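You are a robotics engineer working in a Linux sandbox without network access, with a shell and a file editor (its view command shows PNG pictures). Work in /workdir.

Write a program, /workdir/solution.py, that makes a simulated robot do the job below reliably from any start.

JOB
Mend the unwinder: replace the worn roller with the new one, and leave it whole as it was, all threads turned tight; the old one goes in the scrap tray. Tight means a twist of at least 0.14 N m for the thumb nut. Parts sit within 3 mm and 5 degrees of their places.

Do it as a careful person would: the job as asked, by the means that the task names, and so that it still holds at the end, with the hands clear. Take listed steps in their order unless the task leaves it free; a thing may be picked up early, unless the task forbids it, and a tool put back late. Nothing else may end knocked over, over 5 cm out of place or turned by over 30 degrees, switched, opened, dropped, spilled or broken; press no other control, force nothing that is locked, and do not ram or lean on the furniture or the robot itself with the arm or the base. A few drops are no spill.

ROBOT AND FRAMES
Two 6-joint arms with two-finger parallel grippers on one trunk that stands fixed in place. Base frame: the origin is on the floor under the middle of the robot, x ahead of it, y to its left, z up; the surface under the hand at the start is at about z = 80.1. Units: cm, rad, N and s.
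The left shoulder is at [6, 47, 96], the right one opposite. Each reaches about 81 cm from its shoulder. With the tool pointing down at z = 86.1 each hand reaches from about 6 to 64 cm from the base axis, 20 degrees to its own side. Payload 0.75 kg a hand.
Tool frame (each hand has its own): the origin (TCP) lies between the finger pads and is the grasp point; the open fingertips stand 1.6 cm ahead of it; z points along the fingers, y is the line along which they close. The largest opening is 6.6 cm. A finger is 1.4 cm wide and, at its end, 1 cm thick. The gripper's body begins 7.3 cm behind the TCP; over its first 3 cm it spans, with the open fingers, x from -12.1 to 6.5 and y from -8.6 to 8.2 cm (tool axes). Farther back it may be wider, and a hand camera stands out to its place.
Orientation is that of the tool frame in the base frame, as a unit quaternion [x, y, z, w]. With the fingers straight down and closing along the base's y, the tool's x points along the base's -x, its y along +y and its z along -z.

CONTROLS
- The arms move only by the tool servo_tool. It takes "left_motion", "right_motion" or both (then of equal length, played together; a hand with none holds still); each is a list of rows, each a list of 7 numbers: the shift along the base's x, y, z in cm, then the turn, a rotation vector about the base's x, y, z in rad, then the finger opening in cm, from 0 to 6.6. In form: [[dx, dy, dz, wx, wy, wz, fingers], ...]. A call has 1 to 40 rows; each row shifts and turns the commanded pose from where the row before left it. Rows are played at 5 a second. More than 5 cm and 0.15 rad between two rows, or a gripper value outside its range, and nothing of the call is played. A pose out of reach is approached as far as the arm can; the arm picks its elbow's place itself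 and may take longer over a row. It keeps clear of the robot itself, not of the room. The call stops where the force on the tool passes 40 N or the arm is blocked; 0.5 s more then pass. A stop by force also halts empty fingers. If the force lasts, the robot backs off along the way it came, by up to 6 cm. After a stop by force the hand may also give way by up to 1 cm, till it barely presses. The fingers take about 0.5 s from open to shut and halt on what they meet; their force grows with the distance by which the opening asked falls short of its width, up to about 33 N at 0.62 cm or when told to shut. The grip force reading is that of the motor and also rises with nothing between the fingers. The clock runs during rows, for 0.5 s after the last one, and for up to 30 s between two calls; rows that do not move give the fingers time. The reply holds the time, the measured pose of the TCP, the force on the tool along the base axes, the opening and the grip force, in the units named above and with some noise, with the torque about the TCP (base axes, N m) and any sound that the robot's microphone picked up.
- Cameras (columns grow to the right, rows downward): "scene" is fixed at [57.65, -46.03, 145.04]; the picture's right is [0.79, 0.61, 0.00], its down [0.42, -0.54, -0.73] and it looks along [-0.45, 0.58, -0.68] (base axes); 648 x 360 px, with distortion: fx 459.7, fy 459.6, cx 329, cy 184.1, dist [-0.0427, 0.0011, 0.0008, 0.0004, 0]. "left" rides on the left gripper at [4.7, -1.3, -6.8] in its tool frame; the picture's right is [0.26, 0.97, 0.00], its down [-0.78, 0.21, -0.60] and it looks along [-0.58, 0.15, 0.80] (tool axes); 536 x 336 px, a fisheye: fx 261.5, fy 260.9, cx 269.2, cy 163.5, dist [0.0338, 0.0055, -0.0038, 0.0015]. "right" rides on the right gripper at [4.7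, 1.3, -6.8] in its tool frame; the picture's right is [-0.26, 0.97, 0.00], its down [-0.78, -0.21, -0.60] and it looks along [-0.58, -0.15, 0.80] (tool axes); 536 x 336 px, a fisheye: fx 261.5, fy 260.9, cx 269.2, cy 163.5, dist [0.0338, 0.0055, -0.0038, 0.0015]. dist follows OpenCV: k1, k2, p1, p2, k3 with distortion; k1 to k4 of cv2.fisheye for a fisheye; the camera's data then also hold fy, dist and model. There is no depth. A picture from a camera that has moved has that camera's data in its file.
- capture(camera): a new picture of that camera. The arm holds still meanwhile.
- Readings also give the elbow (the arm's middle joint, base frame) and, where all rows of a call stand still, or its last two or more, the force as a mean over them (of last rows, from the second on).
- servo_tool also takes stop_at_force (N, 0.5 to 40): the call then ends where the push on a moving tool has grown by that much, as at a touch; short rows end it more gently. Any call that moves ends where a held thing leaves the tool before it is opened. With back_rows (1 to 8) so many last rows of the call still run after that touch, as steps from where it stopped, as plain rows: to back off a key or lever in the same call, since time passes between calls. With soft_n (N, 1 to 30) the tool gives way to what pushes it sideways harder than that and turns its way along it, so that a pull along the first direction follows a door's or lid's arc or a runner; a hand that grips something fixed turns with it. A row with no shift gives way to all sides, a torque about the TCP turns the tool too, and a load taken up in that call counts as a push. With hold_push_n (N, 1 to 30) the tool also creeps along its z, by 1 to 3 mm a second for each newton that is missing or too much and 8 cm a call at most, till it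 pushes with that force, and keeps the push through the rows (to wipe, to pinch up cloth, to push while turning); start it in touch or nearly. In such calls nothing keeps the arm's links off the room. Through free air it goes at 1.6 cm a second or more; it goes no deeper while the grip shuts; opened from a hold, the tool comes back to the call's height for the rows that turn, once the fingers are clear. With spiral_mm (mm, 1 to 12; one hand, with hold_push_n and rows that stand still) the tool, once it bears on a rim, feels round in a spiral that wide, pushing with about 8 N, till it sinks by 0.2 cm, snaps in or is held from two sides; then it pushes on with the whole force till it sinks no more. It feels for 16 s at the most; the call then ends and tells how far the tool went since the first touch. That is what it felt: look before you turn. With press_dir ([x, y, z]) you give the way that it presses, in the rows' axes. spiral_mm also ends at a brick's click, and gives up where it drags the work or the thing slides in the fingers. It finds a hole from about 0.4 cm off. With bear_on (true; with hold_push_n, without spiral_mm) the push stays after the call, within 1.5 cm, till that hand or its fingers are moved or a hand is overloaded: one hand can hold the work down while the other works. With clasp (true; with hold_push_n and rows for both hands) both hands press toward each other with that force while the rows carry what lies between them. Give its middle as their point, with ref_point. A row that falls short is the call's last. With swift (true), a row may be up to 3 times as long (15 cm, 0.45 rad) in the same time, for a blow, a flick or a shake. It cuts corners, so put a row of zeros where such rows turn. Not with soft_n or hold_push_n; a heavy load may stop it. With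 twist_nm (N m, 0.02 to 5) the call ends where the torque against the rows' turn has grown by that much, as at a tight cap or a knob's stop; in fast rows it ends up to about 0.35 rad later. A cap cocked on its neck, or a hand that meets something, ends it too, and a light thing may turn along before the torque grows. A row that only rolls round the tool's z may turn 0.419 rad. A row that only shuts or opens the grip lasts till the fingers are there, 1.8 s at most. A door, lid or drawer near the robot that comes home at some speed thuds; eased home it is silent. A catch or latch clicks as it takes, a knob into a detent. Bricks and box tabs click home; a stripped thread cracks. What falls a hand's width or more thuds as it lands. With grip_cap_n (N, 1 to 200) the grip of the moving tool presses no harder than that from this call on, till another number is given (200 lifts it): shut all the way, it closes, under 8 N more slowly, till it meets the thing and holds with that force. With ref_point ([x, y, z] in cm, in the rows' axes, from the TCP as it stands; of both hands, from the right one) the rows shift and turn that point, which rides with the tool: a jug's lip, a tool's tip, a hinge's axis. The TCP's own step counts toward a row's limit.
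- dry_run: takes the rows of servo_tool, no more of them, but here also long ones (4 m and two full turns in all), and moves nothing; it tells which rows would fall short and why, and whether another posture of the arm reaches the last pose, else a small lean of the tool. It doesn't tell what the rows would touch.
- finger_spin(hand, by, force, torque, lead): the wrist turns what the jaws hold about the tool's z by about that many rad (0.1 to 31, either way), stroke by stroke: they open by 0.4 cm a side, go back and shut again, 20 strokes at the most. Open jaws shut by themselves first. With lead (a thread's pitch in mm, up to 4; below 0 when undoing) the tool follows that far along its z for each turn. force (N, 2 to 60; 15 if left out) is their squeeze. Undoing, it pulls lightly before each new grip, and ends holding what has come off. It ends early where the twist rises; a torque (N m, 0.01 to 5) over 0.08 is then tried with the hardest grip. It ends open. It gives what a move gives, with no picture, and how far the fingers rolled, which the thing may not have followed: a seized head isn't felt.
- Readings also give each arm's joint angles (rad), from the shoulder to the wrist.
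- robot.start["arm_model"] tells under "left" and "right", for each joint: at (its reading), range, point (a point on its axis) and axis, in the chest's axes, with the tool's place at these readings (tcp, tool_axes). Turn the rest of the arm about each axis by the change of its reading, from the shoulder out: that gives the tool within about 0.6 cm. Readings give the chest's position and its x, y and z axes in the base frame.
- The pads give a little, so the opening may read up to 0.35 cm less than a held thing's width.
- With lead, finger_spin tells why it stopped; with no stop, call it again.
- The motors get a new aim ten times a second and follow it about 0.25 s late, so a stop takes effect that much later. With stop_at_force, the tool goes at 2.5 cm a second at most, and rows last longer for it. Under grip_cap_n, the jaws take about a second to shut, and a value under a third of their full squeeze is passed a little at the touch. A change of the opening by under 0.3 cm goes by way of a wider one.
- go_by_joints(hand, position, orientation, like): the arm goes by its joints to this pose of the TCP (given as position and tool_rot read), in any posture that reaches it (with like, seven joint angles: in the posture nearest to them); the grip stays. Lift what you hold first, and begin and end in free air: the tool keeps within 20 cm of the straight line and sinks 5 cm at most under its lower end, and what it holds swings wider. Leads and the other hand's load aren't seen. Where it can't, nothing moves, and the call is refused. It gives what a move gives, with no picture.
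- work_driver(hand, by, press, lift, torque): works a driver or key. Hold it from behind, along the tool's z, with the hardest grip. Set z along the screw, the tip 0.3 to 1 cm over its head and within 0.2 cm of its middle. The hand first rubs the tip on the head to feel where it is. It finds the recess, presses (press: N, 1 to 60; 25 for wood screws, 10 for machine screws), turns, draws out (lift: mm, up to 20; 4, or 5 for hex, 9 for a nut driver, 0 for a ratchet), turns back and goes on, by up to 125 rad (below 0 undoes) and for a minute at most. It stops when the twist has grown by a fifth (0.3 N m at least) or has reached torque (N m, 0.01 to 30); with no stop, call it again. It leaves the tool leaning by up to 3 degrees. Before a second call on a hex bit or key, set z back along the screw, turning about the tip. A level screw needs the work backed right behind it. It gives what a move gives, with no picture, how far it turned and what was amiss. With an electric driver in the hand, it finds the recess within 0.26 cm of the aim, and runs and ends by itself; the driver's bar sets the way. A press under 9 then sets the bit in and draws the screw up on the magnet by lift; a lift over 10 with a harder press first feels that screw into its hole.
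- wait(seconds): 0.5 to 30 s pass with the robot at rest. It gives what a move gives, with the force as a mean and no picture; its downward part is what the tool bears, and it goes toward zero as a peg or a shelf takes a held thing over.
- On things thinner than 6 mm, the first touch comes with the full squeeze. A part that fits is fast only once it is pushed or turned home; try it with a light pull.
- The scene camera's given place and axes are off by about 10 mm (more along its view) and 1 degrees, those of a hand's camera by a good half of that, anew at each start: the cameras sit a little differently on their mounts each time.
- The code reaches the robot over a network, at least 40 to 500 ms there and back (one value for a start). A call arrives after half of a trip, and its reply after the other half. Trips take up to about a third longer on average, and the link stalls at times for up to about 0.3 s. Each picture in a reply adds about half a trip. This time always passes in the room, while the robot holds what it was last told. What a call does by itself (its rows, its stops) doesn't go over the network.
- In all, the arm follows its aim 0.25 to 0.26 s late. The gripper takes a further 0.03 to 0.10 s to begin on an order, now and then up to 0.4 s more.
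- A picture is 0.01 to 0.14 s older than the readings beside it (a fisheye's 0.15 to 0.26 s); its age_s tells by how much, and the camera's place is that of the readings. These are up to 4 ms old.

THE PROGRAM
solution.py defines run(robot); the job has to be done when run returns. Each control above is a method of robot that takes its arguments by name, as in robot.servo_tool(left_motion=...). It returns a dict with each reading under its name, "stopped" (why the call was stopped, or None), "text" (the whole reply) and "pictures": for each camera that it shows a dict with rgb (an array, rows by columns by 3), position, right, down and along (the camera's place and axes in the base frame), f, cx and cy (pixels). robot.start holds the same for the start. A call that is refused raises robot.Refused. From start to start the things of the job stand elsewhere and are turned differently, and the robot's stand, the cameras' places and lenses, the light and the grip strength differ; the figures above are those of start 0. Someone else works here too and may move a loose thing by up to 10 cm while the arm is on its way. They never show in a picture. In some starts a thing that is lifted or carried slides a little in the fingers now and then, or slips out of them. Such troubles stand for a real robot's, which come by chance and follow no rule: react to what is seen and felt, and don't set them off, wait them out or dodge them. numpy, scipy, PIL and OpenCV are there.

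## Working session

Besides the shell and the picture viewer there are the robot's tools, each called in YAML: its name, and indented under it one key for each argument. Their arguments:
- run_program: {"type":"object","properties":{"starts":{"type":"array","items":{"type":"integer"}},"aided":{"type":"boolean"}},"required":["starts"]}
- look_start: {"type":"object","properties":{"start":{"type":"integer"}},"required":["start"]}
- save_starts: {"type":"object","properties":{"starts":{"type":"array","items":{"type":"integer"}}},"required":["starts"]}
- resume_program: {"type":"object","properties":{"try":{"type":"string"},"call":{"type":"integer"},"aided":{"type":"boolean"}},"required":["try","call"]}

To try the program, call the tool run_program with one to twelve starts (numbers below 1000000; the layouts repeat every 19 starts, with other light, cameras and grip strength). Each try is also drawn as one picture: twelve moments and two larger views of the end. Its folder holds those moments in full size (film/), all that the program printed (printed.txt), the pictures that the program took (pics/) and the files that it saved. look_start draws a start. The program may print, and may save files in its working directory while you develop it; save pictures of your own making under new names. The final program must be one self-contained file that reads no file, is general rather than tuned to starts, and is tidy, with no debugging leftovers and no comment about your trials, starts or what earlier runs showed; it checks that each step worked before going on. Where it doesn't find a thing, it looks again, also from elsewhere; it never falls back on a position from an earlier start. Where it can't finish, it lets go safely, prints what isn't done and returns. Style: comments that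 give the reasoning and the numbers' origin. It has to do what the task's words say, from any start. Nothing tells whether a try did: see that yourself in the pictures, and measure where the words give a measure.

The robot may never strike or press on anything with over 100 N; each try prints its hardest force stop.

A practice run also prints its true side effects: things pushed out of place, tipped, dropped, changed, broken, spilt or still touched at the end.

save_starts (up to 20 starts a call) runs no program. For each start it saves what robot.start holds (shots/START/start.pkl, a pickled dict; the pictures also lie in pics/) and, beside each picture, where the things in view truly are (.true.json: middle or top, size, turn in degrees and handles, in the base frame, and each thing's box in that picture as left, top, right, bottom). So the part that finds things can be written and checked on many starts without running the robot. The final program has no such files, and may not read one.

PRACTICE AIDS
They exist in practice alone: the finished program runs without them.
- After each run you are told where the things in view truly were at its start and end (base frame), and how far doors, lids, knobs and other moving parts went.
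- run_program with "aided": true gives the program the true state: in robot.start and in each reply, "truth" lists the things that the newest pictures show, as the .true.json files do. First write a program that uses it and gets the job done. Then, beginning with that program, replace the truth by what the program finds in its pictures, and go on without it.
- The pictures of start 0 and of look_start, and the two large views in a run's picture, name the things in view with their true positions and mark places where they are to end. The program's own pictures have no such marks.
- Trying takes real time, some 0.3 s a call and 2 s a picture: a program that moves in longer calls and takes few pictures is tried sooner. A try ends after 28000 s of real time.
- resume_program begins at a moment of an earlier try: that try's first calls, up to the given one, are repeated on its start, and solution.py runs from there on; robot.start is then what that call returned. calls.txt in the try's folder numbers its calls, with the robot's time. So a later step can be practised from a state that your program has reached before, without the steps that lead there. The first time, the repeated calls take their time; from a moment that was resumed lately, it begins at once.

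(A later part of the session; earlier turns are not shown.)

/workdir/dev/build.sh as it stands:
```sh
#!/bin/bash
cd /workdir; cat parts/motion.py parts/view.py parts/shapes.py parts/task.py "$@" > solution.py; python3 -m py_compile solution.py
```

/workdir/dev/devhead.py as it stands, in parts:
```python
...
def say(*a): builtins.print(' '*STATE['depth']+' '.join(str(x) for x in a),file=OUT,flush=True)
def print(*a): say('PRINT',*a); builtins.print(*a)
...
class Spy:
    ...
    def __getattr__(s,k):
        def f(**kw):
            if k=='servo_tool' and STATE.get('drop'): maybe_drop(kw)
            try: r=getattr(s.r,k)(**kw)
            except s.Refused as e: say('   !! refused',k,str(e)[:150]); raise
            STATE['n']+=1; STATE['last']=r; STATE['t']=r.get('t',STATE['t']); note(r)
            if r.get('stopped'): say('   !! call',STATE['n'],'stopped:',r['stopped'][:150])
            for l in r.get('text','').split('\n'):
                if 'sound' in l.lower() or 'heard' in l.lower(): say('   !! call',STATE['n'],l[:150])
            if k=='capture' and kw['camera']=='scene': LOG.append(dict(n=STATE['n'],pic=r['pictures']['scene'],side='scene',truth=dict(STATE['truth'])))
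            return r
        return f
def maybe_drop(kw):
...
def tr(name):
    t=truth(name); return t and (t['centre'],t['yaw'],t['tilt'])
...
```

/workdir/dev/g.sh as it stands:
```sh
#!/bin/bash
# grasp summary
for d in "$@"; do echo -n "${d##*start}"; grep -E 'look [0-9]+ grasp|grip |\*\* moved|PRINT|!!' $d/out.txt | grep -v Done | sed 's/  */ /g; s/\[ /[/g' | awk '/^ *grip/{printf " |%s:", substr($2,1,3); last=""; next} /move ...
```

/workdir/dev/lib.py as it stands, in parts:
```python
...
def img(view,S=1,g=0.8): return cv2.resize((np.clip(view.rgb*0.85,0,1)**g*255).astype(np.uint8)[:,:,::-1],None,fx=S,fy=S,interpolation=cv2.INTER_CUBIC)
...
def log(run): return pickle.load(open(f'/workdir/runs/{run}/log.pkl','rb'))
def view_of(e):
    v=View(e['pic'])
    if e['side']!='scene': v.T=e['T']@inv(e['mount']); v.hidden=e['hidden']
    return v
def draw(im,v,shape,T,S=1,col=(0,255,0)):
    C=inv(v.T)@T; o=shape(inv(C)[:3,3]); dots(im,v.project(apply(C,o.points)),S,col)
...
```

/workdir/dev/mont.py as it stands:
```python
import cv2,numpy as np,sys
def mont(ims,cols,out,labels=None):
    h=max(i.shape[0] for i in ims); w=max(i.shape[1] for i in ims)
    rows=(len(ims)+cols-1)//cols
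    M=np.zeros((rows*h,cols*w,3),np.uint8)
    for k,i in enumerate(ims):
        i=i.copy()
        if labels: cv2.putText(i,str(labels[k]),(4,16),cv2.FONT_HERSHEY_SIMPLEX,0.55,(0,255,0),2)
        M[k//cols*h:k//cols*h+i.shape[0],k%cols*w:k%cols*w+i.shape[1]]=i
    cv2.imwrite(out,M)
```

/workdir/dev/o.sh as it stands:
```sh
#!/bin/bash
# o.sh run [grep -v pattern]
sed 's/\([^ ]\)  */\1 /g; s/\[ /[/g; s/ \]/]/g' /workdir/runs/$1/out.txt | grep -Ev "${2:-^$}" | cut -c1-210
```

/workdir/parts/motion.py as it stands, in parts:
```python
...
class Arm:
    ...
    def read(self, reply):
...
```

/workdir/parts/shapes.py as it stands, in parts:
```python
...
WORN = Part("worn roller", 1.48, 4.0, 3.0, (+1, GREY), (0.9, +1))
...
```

```bash
cd /workdir; for s in 120 121 122 123 124 125 126 127 128 129 130 131; do echo "== $s"; dev/o.sh 024_start$s | grep -E 'PLAN|DROP|moved|PRINT|stance|!!|spotted' | grep -v 'stance.*up True' | cut -c1-170 | head -24; done
```

```text
== 120
PLAN [['new roller', 1, 0.06860365113816613]]
  spotted 22 r [43.07 -9.33 80.6] ([43.0, -9.0, 81.2], -90.0, 0)
   spotted 27 r [42.99 -9.56 80.12] ([43.0, -9.0, 81.2], -90.0, 0)
  spotted 30 r [43.14 -9.39 80.54] ([43.1, -8.9, 81.2], -90.0, 0)
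    spotted 33 r [32. -12.88 83.83] ([31.8, -12.7, 82.0], -130.0, 0)
     !! DROP ['new roller', 0, 0.06860365113816613] row 1 of 16
     !! call 174 heard: thud
PRINT the new roller slipped out of the fingers; trying again
    spotted 38 r [32.12 -12.86 83.72] ([31.8, -12.6, 82.0], -130.0, 0)
    spotted 47 l [31.73 19.47 81.37] ([31.7, 19.3, 80.7], 86.0, 0)
   spotted 66 r [43.15 -9.41 80.54] ([43.1, -8.9, 81.2], -90.0, 0)
PRINT Done: the new roller is on, the nut is tight and the worn roller is in the tray.
== 121
PLAN [['worn roller', 2, 0.5496801482201721]]
  spotted 23 r [42.88 -18.67 80.52] ([43.0, -19.0, 81.2], -90.0, 0)
   spotted 28 r [43.2 -18.57 80.16] ([43.0, -19.0, 81.2], -90.0, 0)
      !! DROP ['worn roller', 0, 0.5496801482201721] row 3 of 10
PRINT the worn roller slipped out of the fingers; trying again
  spotted 29 r [42.94 -18.63 80.4] ([43.0, -19.0, 81.2], -90.0, 0)
    spotted 32 r [34.11 -15.66 83.85] ([34.1, -16.2, 82.0], -134.0, 0)
      ** moved new roller [34.1, -16.2, 82.0] -> [27.3, -13.9, 82.0] tilt 0 call 160
PRINT the new roller isn't where it was; trying again
    spotted 36 r [27.32 -13.2 83.82] ([27.3, -13.9, 82.0], -135.0, 0)
    spotted 45 r [33.44 9.85 81.33] ([33.7, 9.1, 80.7], 86.0, 0)
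     !! call 323 stopped: stopped in row 6 (right hand): the torque grew by the amount asked; the commanded pose is now the measured one
   spotted 65 r [42.93 -18.64 80.34] ([43.0, -19.0, 81.2], -90.0, 0)
PRINT Done: the new roller is on, the nut is tight and the worn roller is in the tray.
== 122
PLAN [['new roller', 1, 0.32469029814987793]]
  spotted 22 l [47.71 0.91 80.53] ([48.0, 1.0, 81.2], -90.0, 0)
   spotted 27 l [47.9 0.87 80.22] ([48.0, 1.0, 81.2], -90.0, 0)
  spotted 30 l [47.83 0.66 80.44] ([48.2, 0.8, 81.2], -90.0, 0)
    spotted 33 l [37.35 5.09 83.94] ([37.5, 5.3, 82.0], -18.0, 0)
     !! DROP ['new roller', 0, 0.32469029814987793] row 2 of 10
PRINT the new roller slipped out of the fingers; trying again
    spotted 38 l [37.51 5.7 83.91] ([37.6, 5.9, 82.0], -18.0, 0)
    spotted 47 l [36.62 29.23 81.32] ([36.7, 29.3, 80.7], 124.0, 0)
   spotted 67 l [47.95 0.76 80.49] ([48.2, 0.8, 81.2], -90.0, 0)
PRINT Done: the new roller is on, the nut is tight and the worn roller is in the tray.
== 123
PLAN [['new roller', 1, 0.5774796381360359], ['nut', 0, 0.9513637654840421]]
  spotted 23 r [38.29 -9.14 80.69] ([38.0, -9.0, 81.2], -90.0, 0)
   spotted 28 r [38.56 -9.14 80.22] ([38.0, -9.0, 81.2], -90.0, 0)
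  spotted 31 r [38.37 -9.05 80.67] ([38.2, -8.8, 81.2], -90.0, 0)
    spotted 34 r [25.74 -11.27 83.81] ([25.1, -11.2, 82.0], -16.0, 0)
     !! DROP ['new roller', 0, 0.5774796381360359] row 6 of 16
     !! call 211 heard: thud
PRINT the new roller slipped out of the fingers; trying again
    spotted 40 r [27.24 -5.89 83.82] ([26.7, -5.9, 82.0], -14.0, 0)
    spotted 50 l [28.54 19.67 81.28] ([28.6, 19.9, 80.7], 122.0, 0)
      !! DROP ['nut', 0, 0.9513637654840421] row 14 of 20
      !! call 268 heard: thud
PRINT the nut slipped out of the fingers; trying again
    spotted 55 l [28.54 19.64 81.33] ([28.6, 19.8, 80.7], 121.0, 0)
   spotted 74 r [38.4 -9.04 80.61] ([38.2, -8.8, 81.2], -90.0, 0)
PRINT Done: the new roller is on, the nut is tight and the worn roller is in the tray.
== 124
PLAN [['new roller', 0, 0.5149182966220209], ['nut', 1, 0.9449213350683852]]
  spotted 23 r [40.53 -7.95 80.66] ([40.9, -8.1, 81.2], -19.0, 0)
   spotted 28 r [40.49 -7.89 80.59] ([40.9, -8.1, 81.2], -19.0, 0)
  spotted 31 r [40.65 -7.83 80.68] ([41.1, -7.9, 81.2], -19.0, 0)
    spotted 34 r [30.72 -8.64 83.85] ([31.0, -8.9, 82.0], -125.0, 0)
      !! DROP ['new roller', 0, 0.5149182966220209] row 8 of 20
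PRINT the new roller slipped out of the fingers; trying again
    spotted 39 r [30.56 -8.9 83.92] ([30.9, -8.9, 82.0], -125.0, 0)
    spotted 48 l [31.74 19.58 81.32] ([31.7, 19.8, 80.7], 122.0, 0)
     !! DROP ['nut', 0, 0.9449213350683852] row 13 of 19
PRINT the nut slipped out of the fingers; trying again
PRINT the nut wasn't found; trying again
PRINT the nut wasn't found; trying again
PRINT the nut wasn't found; trying again
PRINT the nut wasn't found; trying again
PRINT Giving up, as the nut wasn't found. Not done: doing the thumb nut up tight; the last check.
== 125
PLAN [['worn roller', 1, 0.7370388714918128]]
  spotted 22 r [33.46 -9.29 80.44] ([33.7, -9.5, 81.2], 71.0, 0)
      !! DROP ['worn roller', 0, 0.7370388714918128] row 5 of 12
      !! call 175 heard: thud
PRINT the worn roller slipped out of the fingers; trying again
  spotted 27 r [33.38 -9.18 80.46] ([33.7, -9.5, 81.2], 71.0, 0)
   spotted 29 r [29.55 -2.45 83.99] ([29.5, -3.1, 82.0], -99.0, 0)
PRINT the worn roller isn't where it was; trying again
  spotted 31 r [33.34 -9.19 80.45] ([33.7, -9.5, 81.2], 71.0, 0)
   spotted 33 r [29.41 -2.52 84.13] ([29.5, -3.1, 82.0], -99.0, 0)
   spotted 37 r [33.85 -8.94 80.31] ([33.9, -9.6, 81.2], 73.0, 0)
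  spotted 40 r [33.59 -9.21 80.48] ([33.9, -9.6, 81.2], 73.0, 0)
    spotted 43 r [22.98 -5.82 83.81] ([23.1, -6.3, 82.0], 100.0, 0)
    spotted 52 l [28.1 20.44 81.33] ([28.4, 19.9, 80.7], 91.0, 0)
   spotted 72 r [33.64 -9.16 80.46] ([33.9, -9.6, 81.2], 73.0, 0)
PRINT Done: the new roller is on, the nut is tight and the worn roller is in the tray.
== 126
PLAN [['nut', 3, 0.06854900488880145]]
       !! DROP ['nut', 0, 0.06854900488880145] row 1 of 11
  spotted 22 l [44.86 -5.81 80.17] ([44.9, -6.1, 81.2], -47.0, 0)
      !! call 137 stopped: stopped in row 9 (left hand): the held thing left the tool; the commanded pose is now the measured one
PRINT the worn roller slipped out of the fingers; trying again
  spotted 27 l [44.6 -5.92 80.23] ([44.9, -6.1, 81.2], -47.0, 0)
   spotted 33 l [44.7 -5.69 80.29] ([44.9, -6.1, 81.2], -47.0, 0)
  spotted 36 l [44.92 -6.21 80.27] ([45.2, -6.5, 81.2], -47.0, 0)
    spotted 39 l [57.73 11.37 83.79] ([57.8, 11.2, 82.0], -165.0, 0)
    spotted 48 l [42.62 24.21 81.36] ([42.8, 24.2, 80.7], 116.0, 0)
   spotted 67 l [45.06 -6.16 80.32] ([45.2, -6.5, 81.2], -47.0, 0)
PRINT Done: the new roller is on, the nut is tight and the worn roller is in the tray.
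== 127
PLAN [['nut', 3, 0.6368339968720794]]
       !! DROP ['nut', 0, 0.6368339968720794] row 4 of 11
  spotted 23 r [38.05 -8.88 80.71] ([38.0, -9.0, 81.2], -90.0, 0)
   spotted 28 r [38.26 -8.88 80.23] ([38.0, -9.0, 81.2], -90.0, 0)
  spotted 31 r [38.07 -8.77 80.73] ([38.1, -8.8, 81.2], -90.0, 0)
    spotted 34 r [24.9 -9.86 83.91] ([24.8, -10.1, 82.0], -14.0, 0)
    spotted 43 l [27.99 19.65 81.35] ([27.8, 19.7, 80.7], 120.0, 0)
   spotted 62 r [38.08 -8.7 80.68] ([38.1, -8.8, 81.2], -90.0, 0)
PRINT Done: the new roller is on, the nut is tight and the worn roller is in the tray.
== 128
PLAN [['nut', 1, 0.999672522384531]]
      !! DROP ['nut', 0, 0.999672522384531] row 13 of 19
PRINT the nut slipped out of the fingers; trying again
  spotted 20 l [47.77 1.25 80.42] ([48.0, 1.0, 81.2], -90.0, 0)
   spotted 25 l [48.12 1.55 79.55] ([48.0, 1.0, 81.2], -90.0, 0)
  spotted 28 l [47.81 1.09 80.31] ([48.2, 0.8, 81.2], -90.0, 0)
    spotted 31 l [35.12 0.3 83.93] ([35.4, 0.2, 82.0], 19.0, 0)
    spotted 42 l [37.15 28.64 81.4] ([37.5, 28.8, 80.7], 93.0, 0)
     !! call 275 stopped: stopped in row 9 (left hand): the torque grew by the amount asked; the commanded pose is now the measured one
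   spotted 62 l [47.84 1.11 80.46] ([48.2, 0.8, 81.2], -90.0, 0)
PRINT Done: the new roller is on, the nut is tight and the worn roller is in the tray.
== 129
PLAN [['new roller', 0, 0.08070083203210121], ['nut', 1, 0.7062232393757301]]
  spotted 22 r [43.05 -14.38 80.52] ([43.0, -14.0, 81.2], -90.0, 0)
   spotted 27 r [43.9 -14.29 80.1] ([43.0, -14.0, 81.2], -90.0, 0)
  spotted 30 r [43.2 -14.37 80.57] ([43.1, -13.9, 81.2], -90.0, 0)
    spotted 33 r [34.75 -17.77 83.76] ([34.6, -17.4, 82.0], -62.0, 0)
      ** moved new roller [34.6, -17.4, 82.0] -> [35.5, -11.7, 82.0] tilt 0 call 168
PRINT the new roller isn't where it was; trying again
    spotted 37 r [35.96 -11.98 83.9] ([35.5, -11.7, 82.0], -61.0, 0)
      !! DROP ['new roller', 0, 0.08070083203210121] row 2 of 20
    spotted 47 r [30.77 -11.37 81.39] ([30.4, -11.0, 80.7], 99.0, 0)
     !! DROP ['nut', 0, 0.7062232393757301] row 5 of 12
     !! call 237 heard: thud, thud
PRINT the nut slipped out of the fingers; trying again
     ** moved thumb nut [29.1, -11.9, 1.5] -> [41.7, -9.8, 1.4] tilt 90 call 238
     ** moved thumb nut [41.7, -9.8, 1.4] -> [60.0, -5.8, 1.4] tilt 90 call 239
       ** moved thumb nut [60.4, -5.7, 1.4] -> [62.4, -5.2, 1.4] tilt 90 call 241
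PRINT the nut wasn't found; trying again
PRINT the nut wasn't found; trying again
PRINT the nut wasn't found; trying again
PRINT the nut wasn't found; trying again
    spotted 144 l [40.3 8.62 81.35] ([62.4, -5.2, 1.4], 13.0, 90)
    stance l nut lean -0.3 swing 0.0 up False axis 69
PRINT Giving up, as the nut isn't where it was. Not done: doing the thumb nut up tight; the last check.
== 130
PLAN [['new roller', 1, 0.6915314861839913], ['nut', 1, 0.9330143130356034]]
  spotted 26 r [52.8 -14.44 80.45] ([53.0, -14.0, 81.2], -90.0, 0)
   spotted 31 r [52.76 -14.41 80.43] ([53.0, -14.0, 81.2], -90.0, 0)
  spotted 34 r [53.18 -14.14 80.47] ([53.4, -13.7, 81.2], -90.0, 0)
    spotted 37 r [39.68 -15.66 83.91] ([39.7, -15.3, 82.0], -109.0, 0)
     !! DROP ['new roller', 0, 0.6915314861839913] row 7 of 15
PRINT the new roller slipped out of the fingers; trying again
    spotted 42 r [42.04 -14.99 83.91] ([42.0, -14.6, 82.0], 102.0, 180)
    spotted 51 l [43.33 13.77 81.29] ([43.6, 14.0, 80.7], 96.0, 0)
     !! DROP ['nut', 0, 0.9330143130356034] row 13 of 19
PRINT the nut slipped out of the fingers; trying again
    spotted 65 l [38.86 11.18 81.37] ([39.9, 11.2, 81.4], 71.0, 90)
    stance l nut lean -0.3 swing 0.0 up False axis 159
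    spotted 72 l [44.02 13.13 81.25] ([44.3, 13.4, 80.7], 155.0, 0)
   spotted 92 r [53.3 -14.18 80.33] ([53.4, -13.7, 81.2], -90.0, 0)
PRINT Done: the new roller is on, the nut is tight and the worn roller is in the tray.
== 131
PLAN [['new roller', 0, 0.19025780399259395]]
  spotted 23 r [47.77 -9.43 80.53] ([48.0, -9.0, 81.2], -90.0, 0)
   spotted 28 r [47.65 -9.54 80.08] ([48.0, -9.0, 81.2], -90.0, 0)
  spotted 31 r [48.01 -9.24 80.52] ([48.2, -8.8, 81.2], -90.0, 0)
    spotted 34 r [35.84 -5.2 83.86] ([35.8, -5.0, 82.0], 71.0, 0)
      !! DROP ['new roller', 0, 0.19025780399259395] row 3 of 20
    spotted 43 l [36.61 19.41 81.32] ([36.5, 19.3, 80.7], 124.0, 0)
   spotted 62 r [48. -9.22 80.56] ([48.2, -8.8, 81.2], -90.0, 0)
PRINT Done: the new roller is on, the nut is tight and the worn roller is in the tray.
```

```bash
cd /workdir && dev/o.sh 024_start126 | sed -n '/> worn_to_tray/,/> new_on/p' | cut -c1-190; sed -n '132,140p' runs/024_start126/calls.txt | cut -c1-400
```

```text
> worn_to_tray n 118 t 237.7
 > spot scrap tray n 118 t 237.7
  spotted 22 l [44.86 -5.81 80.17] ([44.9, -6.1, 81.2], -47.0, 0)
 > pull_off worn roller 6.0 [44.86 -5.81 80.] n 123 t 251.6
  > visit left n 123 t 251.6
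   sight 23 n 126 l (0.95, 131) [43.9 6.78] tilt [2.9 0.1] lift -0.11 tcp [-0.28 -0.39 12.5] st 57.8 
  sight 24 n 129 l (0.87, 87) [44.19 7.05] tilt [2.6 0.2] lift -0.16 tcp [-0.37 -0.18 8.9] st 48.4 
  sight 25 n 131 l (0.88, 85) [44.21 7.02] tilt [2.5 0.2] lift -0.14 tcp [-0.02 0.16 7.8] st 48.1 
  grip worn roller 2.82
  look 26 grasp [-0.76 0.03 -1.35] lean 0.425 fit (0.88, 60) true ([44.0, 6.6, 84.0], -90.0, 0)
 > put_in_tray n 135 t 274.7
  > spot scrap tray None n 135 t 274.7
      !! call 137 stopped: stopped in row 9 (left hand): the held thing left the tool; the commanded pose is now the measured one
PRINT the worn roller slipped out of the fingers; trying again
> worn_to_tray n 137 t 278.0
 > spot scrap tray n 137 t 278.0
  spotted 27 l [44.6 -5.92 80.23] ([44.9, -6.1, 81.2], -47.0, 0)
  filled 27 False
 > visit left n 140 t 281.6
  sight 28 n 143 l (0.97, 129) [43.58 6.2] tilt [3. 0.1] lift -0.13 tcp [0.26 0.48 12.23] st 57.8 
  on_spindle worn roller 6.09 (0.83, 78) ([43.7, 6.0, 84.0], 31.0, 0)
 > pull_off worn roller 6.0 [44.6 -5.92 80.] n 143 t 286.8
  > visit left n 143 t 286.8
   sight 29 n 146 l (0.98, 131) [43.6 6.22] tilt [3.1 0.1] lift -0.13 tcp [-0.29 -0.35 12.48] st 58.0 
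  sight 30 n 151 l (0.87, 86) [43.9 6.42] tilt [2.8 0.1] lift -0.15 tcp [-0.3 -0.12 9.01] st 48.6 
  sight 31 n 153 l (0.88, 83) [43.92 6.43] tilt [2.5 0.2] lift -0.15 tcp [-0.04 -0. 7.78] st 48.4 
  grip worn roller 2.86
  look 32 grasp [-0.77 0.03 -1.27] lean 0.423 fit (0.92, 60) true ([43.7, 6.1, 84.0], 31.0, 0)
 > put_in_tray n 157 t 309.3
  > spot scrap tray None n 157 t 309.3
   look 33 grasp [-1.31 0.03 -0.76] lean 0.634 fit (0.72, 40) true ([37.3, -5.2, 93.8], 26.0, 1)
   spotted 33 l [44.7 -5.69 80.29] ([44.9, -6.1, 81.2], -47.0, 0)
  > hold_over [44.7 -5.69 80.] n 160 t 314.2
   look 34 grasp [-1.28 0.03 -0.76] lean 0.625 fit (0.36, 66) true ([44.0, -5.8, 91.3], 26.0, 12)
   look 35 grasp [-1.28 0.03 -0.69] lean 0.596 fit (0.54, 39) true ([43.8, -5.7, 84.9], 25.0, 11)
   over [44.7 -5.69 80.]
  lastfit (1.0, 27)
   > lower [44.7 -5.69 80.4] n 164 t 322.1
 > spot scrap tray n 169 t 335.3
  spotted 36 l [44.92 -6.21 80.27] ([45.2, -6.5, 81.2], -47.0, 0)
  filled 36 True
> new_on n 172 t 339.0
 > worn_to_tray n 382 t 720.0
  > spot scrap tray n 382 t 720.0
   spotted 67 l [45.06 -6.16 80.32] ([45.2, -6.5, 81.2], -47.0, 0)
   filled 67 True
PRINT Done: the new roller is on, the nut is tight and the worn roller is in the tray.
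> retire n 385 t 724.6
END 386 731.8 {'thumb nut': ([43.6, 6.1, 86.8], 42.0, 0), 'new roller': ([43.6, 6.1, 84.0], 178.0, 0), 'worn roller': ([44.3, -6.2, 82.4], 24.0, 0), 'scrap tray': ([45.2, -6.5, 81.2], -47.0,
132 268.6 s servo_tool
133 270.2 s servo_tool
134 270.4 s capture
135 274.7 s servo_tool
136 275.6 s go_by_joints
137 278.0 s servo_tool
138 279.0 s go_by_joints
139 281.6 s servo_tool
140 281.8 s capture
```

```bash
cd /workdir && dev/o.sh 024_start124 | sed -n '/DROP..*nut/,$p' | cut -c1-190 | head -40;  dev/o.sh 024_start125 | sed -n '/DROP/,/> new_on/p' | cut -c1-190 | head -40
```

```text
     !! DROP ['nut', 0, 0.9449213350683852] row 13 of 19
PRINT the nut slipped out of the fingers; trying again
> nut_on n 234 t 409.3
 > visit left n 234 t 409.3
  sight 52 n 237 l (0.9, 110) [33.9 1.47] tilt [-0.5 0.6] lift -0.05 tcp [-0.8 0.43 12.82] st 55.0 
  on_spindle nut None (0.17, 66) ([33.1, 7.2, 82.5], -118.0, 173)
 > fetch nut n 237 t 412.0
  > pick_up nut [33.9 1.47 87.35] n 237 t 412.0
   > spot nut n 237 t 412.0
PRINT the nut wasn't found; trying again
> nut_on n 300 t 588.8
 > visit right n 300 t 588.8
  sight 71 n 303 r (0.92, 148) [33.87 1.85] tilt [-2.4 1.2] lift 0.22 tcp [-0.73 0.21 12.28] st 57.2 
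  on_spindle nut None (0.26, 66) ([33.1, 7.2, 82.5], -118.0, 173)
 > fetch nut n 303 t 596.0
  > pick_up nut [33.87 1.85 87.35] n 303 t 596.0
   > spot nut n 303 t 596.0
PRINT the nut wasn't found; trying again
> nut_on n 370 t 780.6
 > visit right n 370 t 780.6
  sight 91 n 373 r (0.93, 148) [33.86 1.84] tilt [-2.3 1.3] lift 0.22 tcp [-0.65 0.41 12.43] st 57.3 
  on_spindle nut None (0.24, 66) ([33.1, 7.2, 82.5], -118.0, 173)
 > fetch nut n 373 t 787.5
  > pick_up nut [33.86 1.84 87.35] n 373 t 787.5
   > spot nut n 373 t 787.5
PRINT the nut wasn't found; trying again
> nut_on n 440 t 972.7
 > visit right n 440 t 972.7
  sight 111 n 443 r (0.94, 144) [33.84 1.84] tilt [-2.3 1.2] lift 0.25 tcp [-0.55 0.28 12.27] st 57.3 
  on_spindle nut None (0.24, 66) ([33.1, 7.2, 82.5], -118.0, 173)
 > fetch nut n 443 t 980.0
  > pick_up nut [33.84 1.84 87.35] n 443 t 980.0
   > spot nut n 443 t 980.0
PRINT the nut wasn't found; trying again
> nut_on n 513 t 1172.7
 > visit right n 513 t 1172.7
  sight 132 n 516 r (0.93, 148) [33.87 1.88] tilt [-2.3 1.3] lift 0.2 tcp [-0.73 0.35 12.41] st 57.4 
  on_spindle nut None (0.26, 66) ([33.1, 7.2, 82.5], -118.0, 173)
 > fetch nut n 516 t 1179.7
  > pick_up nut [33.87 1.88 87.35] n 516 t 1179.7
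      !! DROP ['worn roller', 0, 0.7370388714918128] row 5 of 12
      !! call 175 heard: thud
PRINT the worn roller slipped out of the fingers; trying again
> worn_to_tray n 175 t 293.3
 > spot scrap tray n 175 t 293.3
  spotted 27 r [33.38 -9.18 80.46] ([33.7, -9.5, 81.2], 71.0, 0)
  filled 27 False
 > visit right n 178 t 296.6
  sight 28 n 181 r (0.93, 153) [28.85 2.42] tilt [1.4 1.8] lift -0.38 tcp [-1.01 0.47 12.38] st 56.4 
  on_spindle worn roller None (0.33, 78) ([29.5, -3.1, 82.0], -99.0, 0)
 > pick_up worn roller [33.38 -9.18 80.] n 181 t 301.9
  > spot worn roller n 181 t 301.9
   spotted 29 r [29.55 -2.45 83.99] ([29.5, -3.1, 82.0], -99.0, 0)
   stance r worn roller lean 0.0 swing 0.3 up True axis 141
PRINT the worn roller isn't where it was; trying again
> worn_to_tray n 191 t 318.1
 > spot scrap tray n 191 t 318.1
  spotted 31 r [33.34 -9.19 80.45] ([33.7, -9.5, 81.2], 71.0, 0)
  filled 31 False
 > visit right n 194 t 322.0
  sight 32 n 197 r (0.93, 151) [28.85 2.4] tilt [1.3 1.7] lift -0.4 tcp [-0.98 0.32 12.47] st 56.4 
  on_spindle worn roller None (0.24, 78) ([29.5, -3.1, 82.0], -99.0, 0)
 > pick_up worn roller [33.34 -9.19 80.] n 197 t 327.5
  > spot worn roller n 197 t 327.5
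   spotted 33 r [29.41 -2.52 84.13] ([29.5, -3.1, 82.0], -99.0, 0)
   stance r worn roller lean 0.0 swing 0.6 up True axis 6
  grip worn roller 2.89
  look 36 grasp [-0.01 -0. -1.36] lean 0.013 fit (0.93, 54) true ([29.5, -3.1, 82.0], -99.0, 0)
 > put_in_tray n 210 t 349.9
  > spot scrap tray None n 210 t 349.9
   look 37 grasp [0.05 -0.01 -1.15] lean 0.017 fit (0.91, 53) true ([29.7, -5.8, 94.0], -143.0, 2)
   spotted 37 r [33.85 -8.94 80.31] ([33.9, -9.6, 81.2], 73.0, 0)
  > hold_over [33.85 -8.94 80.] n 213 t 354.6
   look 38 grasp [-0. -0.02 -1.08] lean 0.001 fit (0.93, 55) true ([33.9, -9.5, 91.6], -144.0, 1)
   look 39 grasp [0.03 -0.01 -1.14] lean -0.005 fit (0.85, 54) true ([33.8, -9.7, 85.4], -144.0, 0)
   over [33.85 -8.94 80.]
  lastfit (1.0, 30)
   > lower [33.85 -8.94 80.4] n 217 t 361.7
 > spot scrap tray n 222 t 374.7
  spotted 40 r [33.59 -9.21 80.48] ([33.9, -9.6, 81.2], 73.0, 0)
```

```bash
cd /workdir && cat > dev/peek.py <<'E'

def main(robot):
    for c in ('left','right','scene'):
        r=robot.capture(camera=c)
        say(c,{k:r[k] for k in r if k.startswith('left_')})
    for k in ('thumb nut','new roller','worn roller','unwinder'): say(k,tr(k))
E
dev/build.sh dev/devhead.py dev/peek.py; sed -i 's/^        return f$/        return f/' dev/devhead.py; ls runs/024_start126 runs/024_start126/film
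```

```text
runs/024_start126:
calls.txt
film
film.png
log.pkl
out.txt
pics
printed.txt
solution.py

runs/024_start126/film:
00_0s.png
01_39s.png
02_64s.png
03_100s.png
04_131s.png
05_185s.png
06_232s.png
07_328s.png
08_389s.png
09_544s.png
10_638s.png
11_732s.png
```

resume_program:
  try: "024_start126"
  call: 135
  aided: true

```text
start 126: the program ran to its end; ended at 271 s after 3 calls; force stops 0; side effects: roller worn is still touched; picture: runs/025_start126/film.png
truly, at the start (base frame, cm): new roller middle [57.8, 11.2, 82.0], turned -165.0 degrees; thumb nut middle [44.2, 6.7, 86.8], turned -90.0 degrees; worn roller middle [44.2, 6.7, 84.0], turned -90.0 degrees; scrap tray top [44.9, -6.1, 80.4], turned -47.0 degrees; scrap tray middle [44.9, -6.1, 81.2], turned -47.0 degrees; unwinder middle [46.0, 11.5, 83.7], turned -90.0 degrees; reagent reservoir middle [67.0, -3.5, 81.5], turned -94.0 degrees; read button middle [63.2, 9.8, 81.4], slid to -0.0 (shut 0.0, open 0.4)
truly, at the end (base frame, cm): new roller middle [57.8, 11.2, 82.0], turned -165.0 degrees; thumb nut middle [42.4, 24.4, 80.7], turned 120.0 degrees; worn roller middle [44.3, 6.8, 89.9], turned -93.0 degrees; scrap tray top [44.9, -6.1, 80.4], turned -47.0 degrees; unwinder middle [45.9, 11.5, 83.7], turned -90.0 degrees; scrap tray middle [44.9, -6.1, 81.2], turned -47.0 degrees; read button middle [63.2, 9.8, 81.4], slid to -0.0 (shut 0.0, open 0.4); reagent reservoir middle [67.0, -3.5, 81.5], turned -94.0 degrees; wash bottle middle [78.5, -7.4, 90.5], turned 110.0 degrees; shaker power switch middle [82.4, 11.8, 86.1], turned to 0.0 degrees (shut 0.0, open 60.0); shaker speed dial middle [82.4, 0.4, 86.1], turned to 0.0 degrees (shut 0.0, open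 300.0); lab beaker middle [84.5, 21.5, 84.7], turned -90.0 degrees; well plate lid middle [67.0, 43.8, 81.7], turned -93.0 degrees; six-well plate middle [67.0, 43.8, 81.0], turned -93.0 degrees
truly, parts that move: read button slides from 0 (shut) to 4 (open) mm: -0 at the start, -0 to -0 on the way, -0 at the end; shaker power switch turns from 0 (shut) to 60 (open) degrees: 0 at the start, 0 to 0 on the way, 0 at the end; shaker speed dial turns from 0 (shut) to 300 (open) degrees: 0 at the start, 0 to 0 on the way, 0 at the end; labeller power switch turns from 0 (shut) to 60 (open) degrees: 60 at the start, 60 to 60 on the way, 60 at the end
```

```bash
cd /workdir && cat runs/025_start126/out.txt | cut -c1-600; ls runs/025_start126/pics runs/025_start126/film; python3 - <<'E'
import sys; sys.path.insert(0,'dev')
import cv2,glob
from mont import mont
f=sorted(glob.glob('runs/025_start126/pics/*.png'))[-3:]; print(f)
mont([cv2.resize(cv2.imread(x),(648,380)) for x in f],2,'view/a.png',[x[-14:] for x in f])
E
```

```text
left {}
right {}
scene {}
thumb nut ([42.4, 24.4, 80.7], 120.0, 0)
new roller ([57.8, 11.2, 82.0], -165.0, 0)
worn roller ([44.3, 6.8, 89.9], -93.0, 2)
unwinder ([45.9, 11.5, 83.7], -90.0, 0)
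END 3 0 {'thumb nut': ([42.4, 24.4, 80.7], 120.0, 0), 'new roller': ([57.8, 11.2, 82.0], -165.0, 0), 'worn roller': ([44.3, 6.8, 89.9], -93.0, 2), 'scrap tray': ([44.9, -6.1, 81.2], -47.0, 0), 'unwinder': ([45.9, 11.5, 83.7], -90.0, 0)}
runs/025_start126/film:
00_0s.png
01_21s.png
02_38s.png
03_55s.png
04_74s.png
05_92s.png
06_120s.png
07_144s.png
08_172s.png
09_205s.png
10_247s.png
11_271s.png

runs/025_start126/pics:
169_left.json
169_left.png
170_right.json
170_right.png
171_scene.json
171_scene.png
['runs/025_start126/pics/169_left.png', 'runs/025_start126/pics/170_right.png', 'runs/025_start126/pics/171_scene.png']
```

View /workdir/view/a.png

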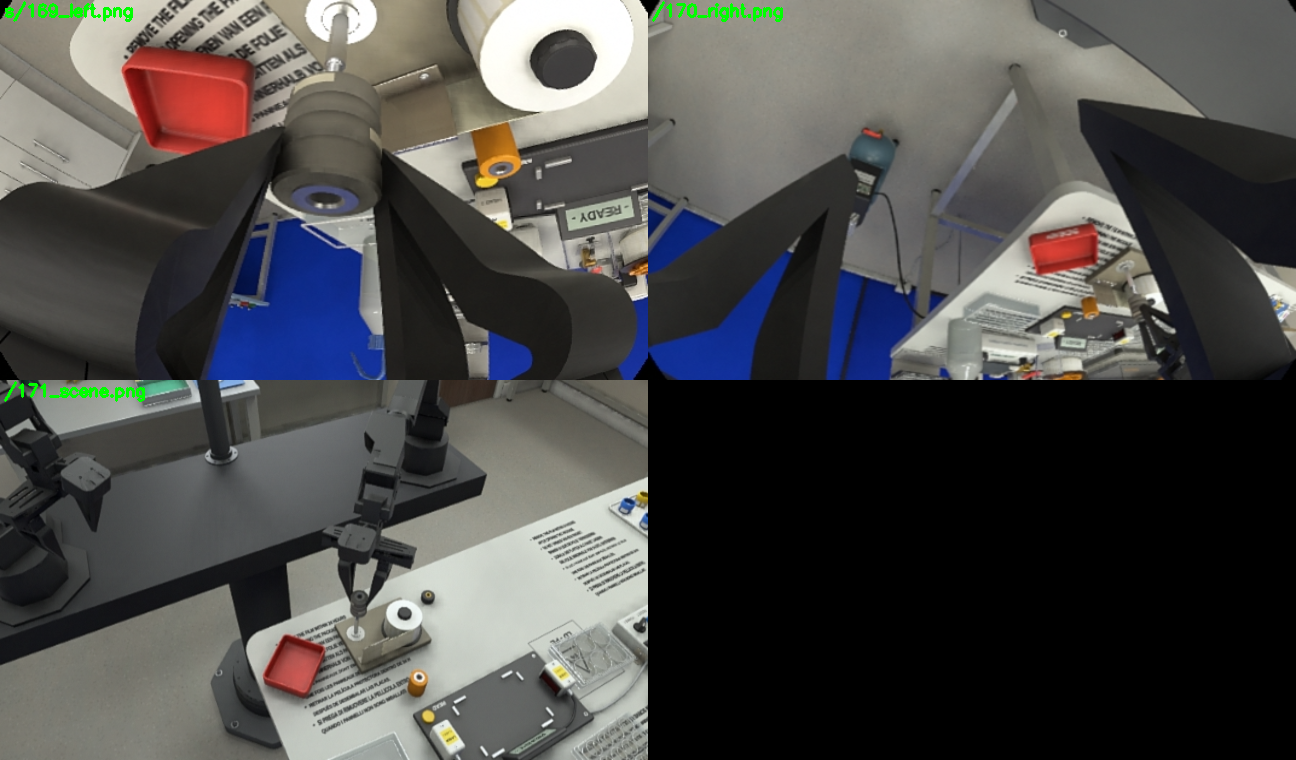

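```bash
cd /workdir && dev/g.sh runs/02[1234]_* | grep -v -E 'PRINT|!!|moved|^$' | sed 's/ m[01]\.[0-9]*//g' | awk '{n=gsub(/\(z/,"(z"); k=gsub(/\|/,"|"); if(n>k) print}' | cut -c1-260
```

```text
76 |nut: (z0.9 l-0.079) |wor: (z-1.46 l-0.002) |new: (z-1.5 l-0.016) (z-1.2 l-0.013) |nut: (z0.42 l0.006)
77 |nut: (z0.55 l0.158) |wor: (z-1.58 l0.009) |new: (z-1.5 l0.007) (z-1.17 l0.014)
79 |nut: (z0.69 l0.158) (z1.08 l0.159) |wor: (z-1.46 l0.005) (z-1.08 l0.012) |new: (z-1.53 l0.001) |nut: (z0.43 l0.136)
80 |nut: (z0.56 l-0.021) |wor: (z-1.57 l0.301) (z-1.61 l0.294) |new: (z-1.45 l-0.01) |nut: (z0.43 l-0.005)
 (z-0.57 l0.007) |new: (z-1.32 l-0.001)
 |wor: (z-1.57 l0.036) (z-1.35 l0.048) |new: (z-1.35 l0.065)
93 |nut: (z0.54 l0.005) (z0.9 l-0.001)
 (z-0.86 l0.443)
103 |nut: (z0.5 l-0.003) |wor: (z-1.56 l0.31) (z-1.16 l0.28) |new: (z-1.27 l-0.002) |nut: (z0.48 l0.011)
107 |nut: (z0.52 l-0.0) |wor: (z-1.32 l0.425) (z-0.73 l0.557) (z-0.72 l0.568) (z-0.71 l0.572) |new: (z-1.5 l0.286) |nut: (z0.38 l-0.004)
 |wor: (z-0.95 l0.644) (z-0.73 l0.642) (z-0.29 l0.791) |new: (z-1.34 l0.425) |new: (z-1.39 l0.136) |nut: (z0.36 l0.008)
 |new: (z-1.26 l-0.003) |nut: (z0.35 l-0.0) (z0.67 l-0.021)
 |new: (z-1.35 l-0.006) (z-0.48 l-0.006) |nut: (z0.41 l0.002)
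 |wor: (z-1.36 l0.013) (z-1.15 l0.017) |new: (z-1.33 l-0.0) |nut: (z0.37 l-0.009)
 |wor: (z-1.27 l0.423) (z-0.76 l0.634) (z-0.76 l0.625) (z-0.69 l0.596) |new: (z-1.35 l0.274) |nut: (z0.45 l0.005)
 |wor: (z-1.33 l0.004) |new: (z-1.39 l0.0) (z-0.68 l0.001) |nut: (z0.37 l0.001)
 (z-0.41 l-0.017) |nut: (z0.45 l-0.005)
 (z0.23 l1.319) |nut: (z0.59 l0.289)
131 |nut: (z0.6 l0.0) (z0.78 l-0.002) |wor: (z-1.65 l0.061) |new: (z-1.45 l0.077)
 (z0.06 l0.081) |nut: (z0.59 l-0.001)
```

```bash
cd /workdir && for d in runs/02[01234]_*; do dev/o.sh ${d##*/} | awk -v d=${d##*/} '/grip worn/{f=1; printf "\n%s:", d; next} /> lower|PRINT|grip /{f=0} f&&/look [0-9]+ grasp/{gsub(/[][(),]/," "); printf " [x%s z%s l%s m%s | Z%s t%s]", $4,$6,$8,$10,$15,$17}'; done | awk '{split($4,a,"l"); if (a[2]>0.2) print}' | cut -c1-220
```

```text
020_start61: [x-0.32 z-0.5 l0.293 m0.82 | Z84.0 t0] [x-0.34 z-0.48 l0.282 m0.9 | Z92.9 t1] [x-0.33 z-0.5 l0.285 m0.78 | Z83.6 t1]
020_start62: [x-0.35 z-0.73 l0.299 m0.85 | Z84.0 t0] [x-0.34 z-0.74 l0.29 m0.8 | Z92.9 t1] [x-0.36 z-0.7 l0.306 m0.87 | Z83.3 t0]
020_start69: [x-0.48 z-0.42 l0.448 m0.75 | Z84.0 t0] [x-0.49 z-0.4 l0.441 m0.8 | Z93.0 t2] [x-0.48 z-0.41 l0.447 m0.85 | Z83.5 t1]
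020_start75: [x-0.49 z-0.69 l0.442 m0.88 | Z84.0 t0] [x-0.49 z-0.69 l0.442 m0.4 | Z91.6 t18] [x-0.49 z-0.69 l0.442 m0.29 | Z82.7 t17]
021_start65: [x-0.43 z-1.48 l0.264 m0.84 | Z84.0 t0] [x-0.49 z-1.4 l0.249 m0.86 | Z93.7 t1] [x-0.49 z-1.4 l0.251 m0.8 | Z90.9 t0] [x-0.5 z-1.39 l0.251 m0.84 | Z84.8 t0]
021_start75: [x-0.68 z-1.21 l0.443 m0.85 | Z84.0 t0] [x-0.73 z-1.15 l0.442 m0.89 | Z93.9 t1] [x-0.73 z-1.15 l0.443 m0.98 | Z91.4 t1] [x-0.74 z-1.14 l0.442 m0.88 | Z84.8 t0]
021_start80: [x-0.6 z-1.57 l0.301 m0.85 | Z84.0 t0] [x-0.57 z-1.61 l0.294 m0.47 | Z94.0 t1] [x-0.59 z-1.59 l0.297 m0.83 | Z91.2 t0] [x-0.62 z-1.55 l0.303 m0.95 | Z84.9 t1]
021_start81: [x-0.62 z-1.47 l0.309 m0.88 | Z84.0 t0] [x-0.61 z-1.48 l0.3 m0.9 | Z94.0 t2] [x-0.62 z-1.48 l0.3 m0.78 | Z90.8 t1] [x-0.65 z-1.43 l0.307 m0.93 | Z84.6 t0]
022_start88: [x-0.64 z-1.32 l0.439 m0.9 | Z84.0 t0]
022_start94: [x-0.77 z-1.32 l0.425 m0.78 | Z84.1 t0]
022_start94: [x-0.73 z-1.36 l0.428 m0.78 | Z84.0 t0] [x-0.74 z-1.34 l0.429 m0.87 | Z94.0 t0] [x-0.76 z-1.32 l0.426 m0.85 | Z91.0 t0] [x-0.75 z-1.32 l0.425 m0.9 | Z84.8 t0]
023_start100: [x-0.48 z-1.39 l0.311 m0.84 | Z84.1 t1] [x-0.55 z-1.31 l0.299 m0.9 | Z93.8 t2] [x-0.56 z-1.3 l0.296 m0.84 | Z91.2 t1] [x-0.59 z-1.27 l0.301 m0.9 | Z84.7 t1]
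023_start103: [x-0.32 z-1.56 l0.31 m0.84 | Z84.0 t0] [x-0.35 z-1.16 l0.28 m0.95 | Z93.6 t2] [x-0.37 z-1.13 l0.282 m0.88 | Z91.3 t0] [x-0.38 z-1.12 l0.282 m0.86 | Z84.9 t1]
023_start107: [x-0.79 z-1.32 l0.425 m0.9 | Z84.0 t0] [x-1.25 z-0.73 l0.557 m0.74 | Z93.8 t2] [x-1.27 z-0.72 l0.568 m0.57 | Z91.4 t8] [x-1.28 z-0.71 l0.572 m0.57 | Z85.0 t8]
023_start90: [x-0.23 z-1.56 l0.284 m0.93 | Z84.0 t0] [x-0.36 z-1.43 l0.242 m0.84 | Z93.7 t2] [x-0.36 z-1.42 l0.245 m0.86 | Z91.4 t0] [x-0.42 z-1.34 l0.252 m0.91 | Z85.0 t1]
023_start94: [x-0.98 z-0.95 l0.644 m0.82 | Z84.0 t0] [x-1.03 z-0.73 l0.642 m0.71 | Z93.9 t11] [x-1.08 z-0.73 l0.663 m0.71 | Z91.5 t1] [x-1.33 z-0.29 l0.791 m0.86 | Z84.7 t2]
024_start122: [x-0.27 z-1.53 l0.29 m0.86 | Z84.0 t0] [x-0.42 z-1.36 l0.259 m0.96 | Z93.4 t2] [x-0.42 z-1.36 l0.26 m0.91 | Z91.5 t1] [x-0.42 z-1.35 l0.261 m0.88 | Z84.5 t0]
024_start126: [x-0.76 z-1.35 l0.425 m0.88 | Z84.0 t0]
024_start126: [x-0.77 z-1.27 l0.423 m0.92 | Z84.0 t0] [x-1.31 z-0.76 l0.634 m0.72 | Z93.8 t1] [x-1.28 z-0.76 l0.625 m0.36 | Z91.3 t12] [x-1.28 z-0.69 l0.596 m0.54 | Z84.9 t11]
024_start128: [x-0.37 z-1.4 l0.249 m0.84 | Z84.0 t0] [x-0.4 z-1.35 l0.256 m0.93 | Z94.2 t1] [x-0.38 z-1.37 l0.259 m0.91 | Z90.9 t1] [x-0.4 z-1.34 l0.259 m0.88 | Z84.9 t1]
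```

```bash
cd /workdir && export OMP_NUM_THREADS=1 && dev/o.sh 023_start107 | grep -E 'look [0-9]+ grasp' | sed -n 5,9p; cat > dev/t21.py <<'E'
exec(open('/workdir/dev/lib.py').read())
ims=[];lab=[]
for run,i in [('024_start126',32),('024_start126',33),('024_start126',34),('023_start107',27),('023_start107',28),('023_start107',29)]:
    L=log(run); e=L[i]; v=view_of(e); im=img(v,2)
    draw(im,v,WORN.outline,e['T']@e['grasp'],2,(0,0,255))
    j=i
    while L[j-1].get('held'): j-=1
    draw(im,v,WORN.outline,e['T']@L[j]['grasp'],2,(0,255,0))
    ims.append(im[:500,250:850]); lab.append(f'{run[-3:]} {i}')
mont(ims,3,'/workdir/view/a.png',lab)
E
python3 dev/t21.py
```

```text
  look 26 grasp [-0.79 0.03 -1.32] lean 0.425 fit (0.9, 59) true ([43.9, 6.8, 84.0], -92.0, 0)
   look 27 grasp [-1.25 0.03 -0.73] lean 0.557 fit (0.74, 39) true ([38.0, -4.8, 93.8], -97.0, 2)
   look 28 grasp [-1.27 0.03 -0.72] lean 0.568 fit (0.57, 42) true ([44.1, -5.8, 91.4], -98.0, 8)
   look 29 grasp [-1.28 0.03 -0.71] lean 0.572 fit (0.57, 42) true ([43.8, -5.7, 85.0], -99.0, 8)
   look 36 grasp [-0.31 0.02 -1.5] lean 0.286 fit (0.93, 59) true ([57.7, 11.2, 82.0], -165.0, 0)
```

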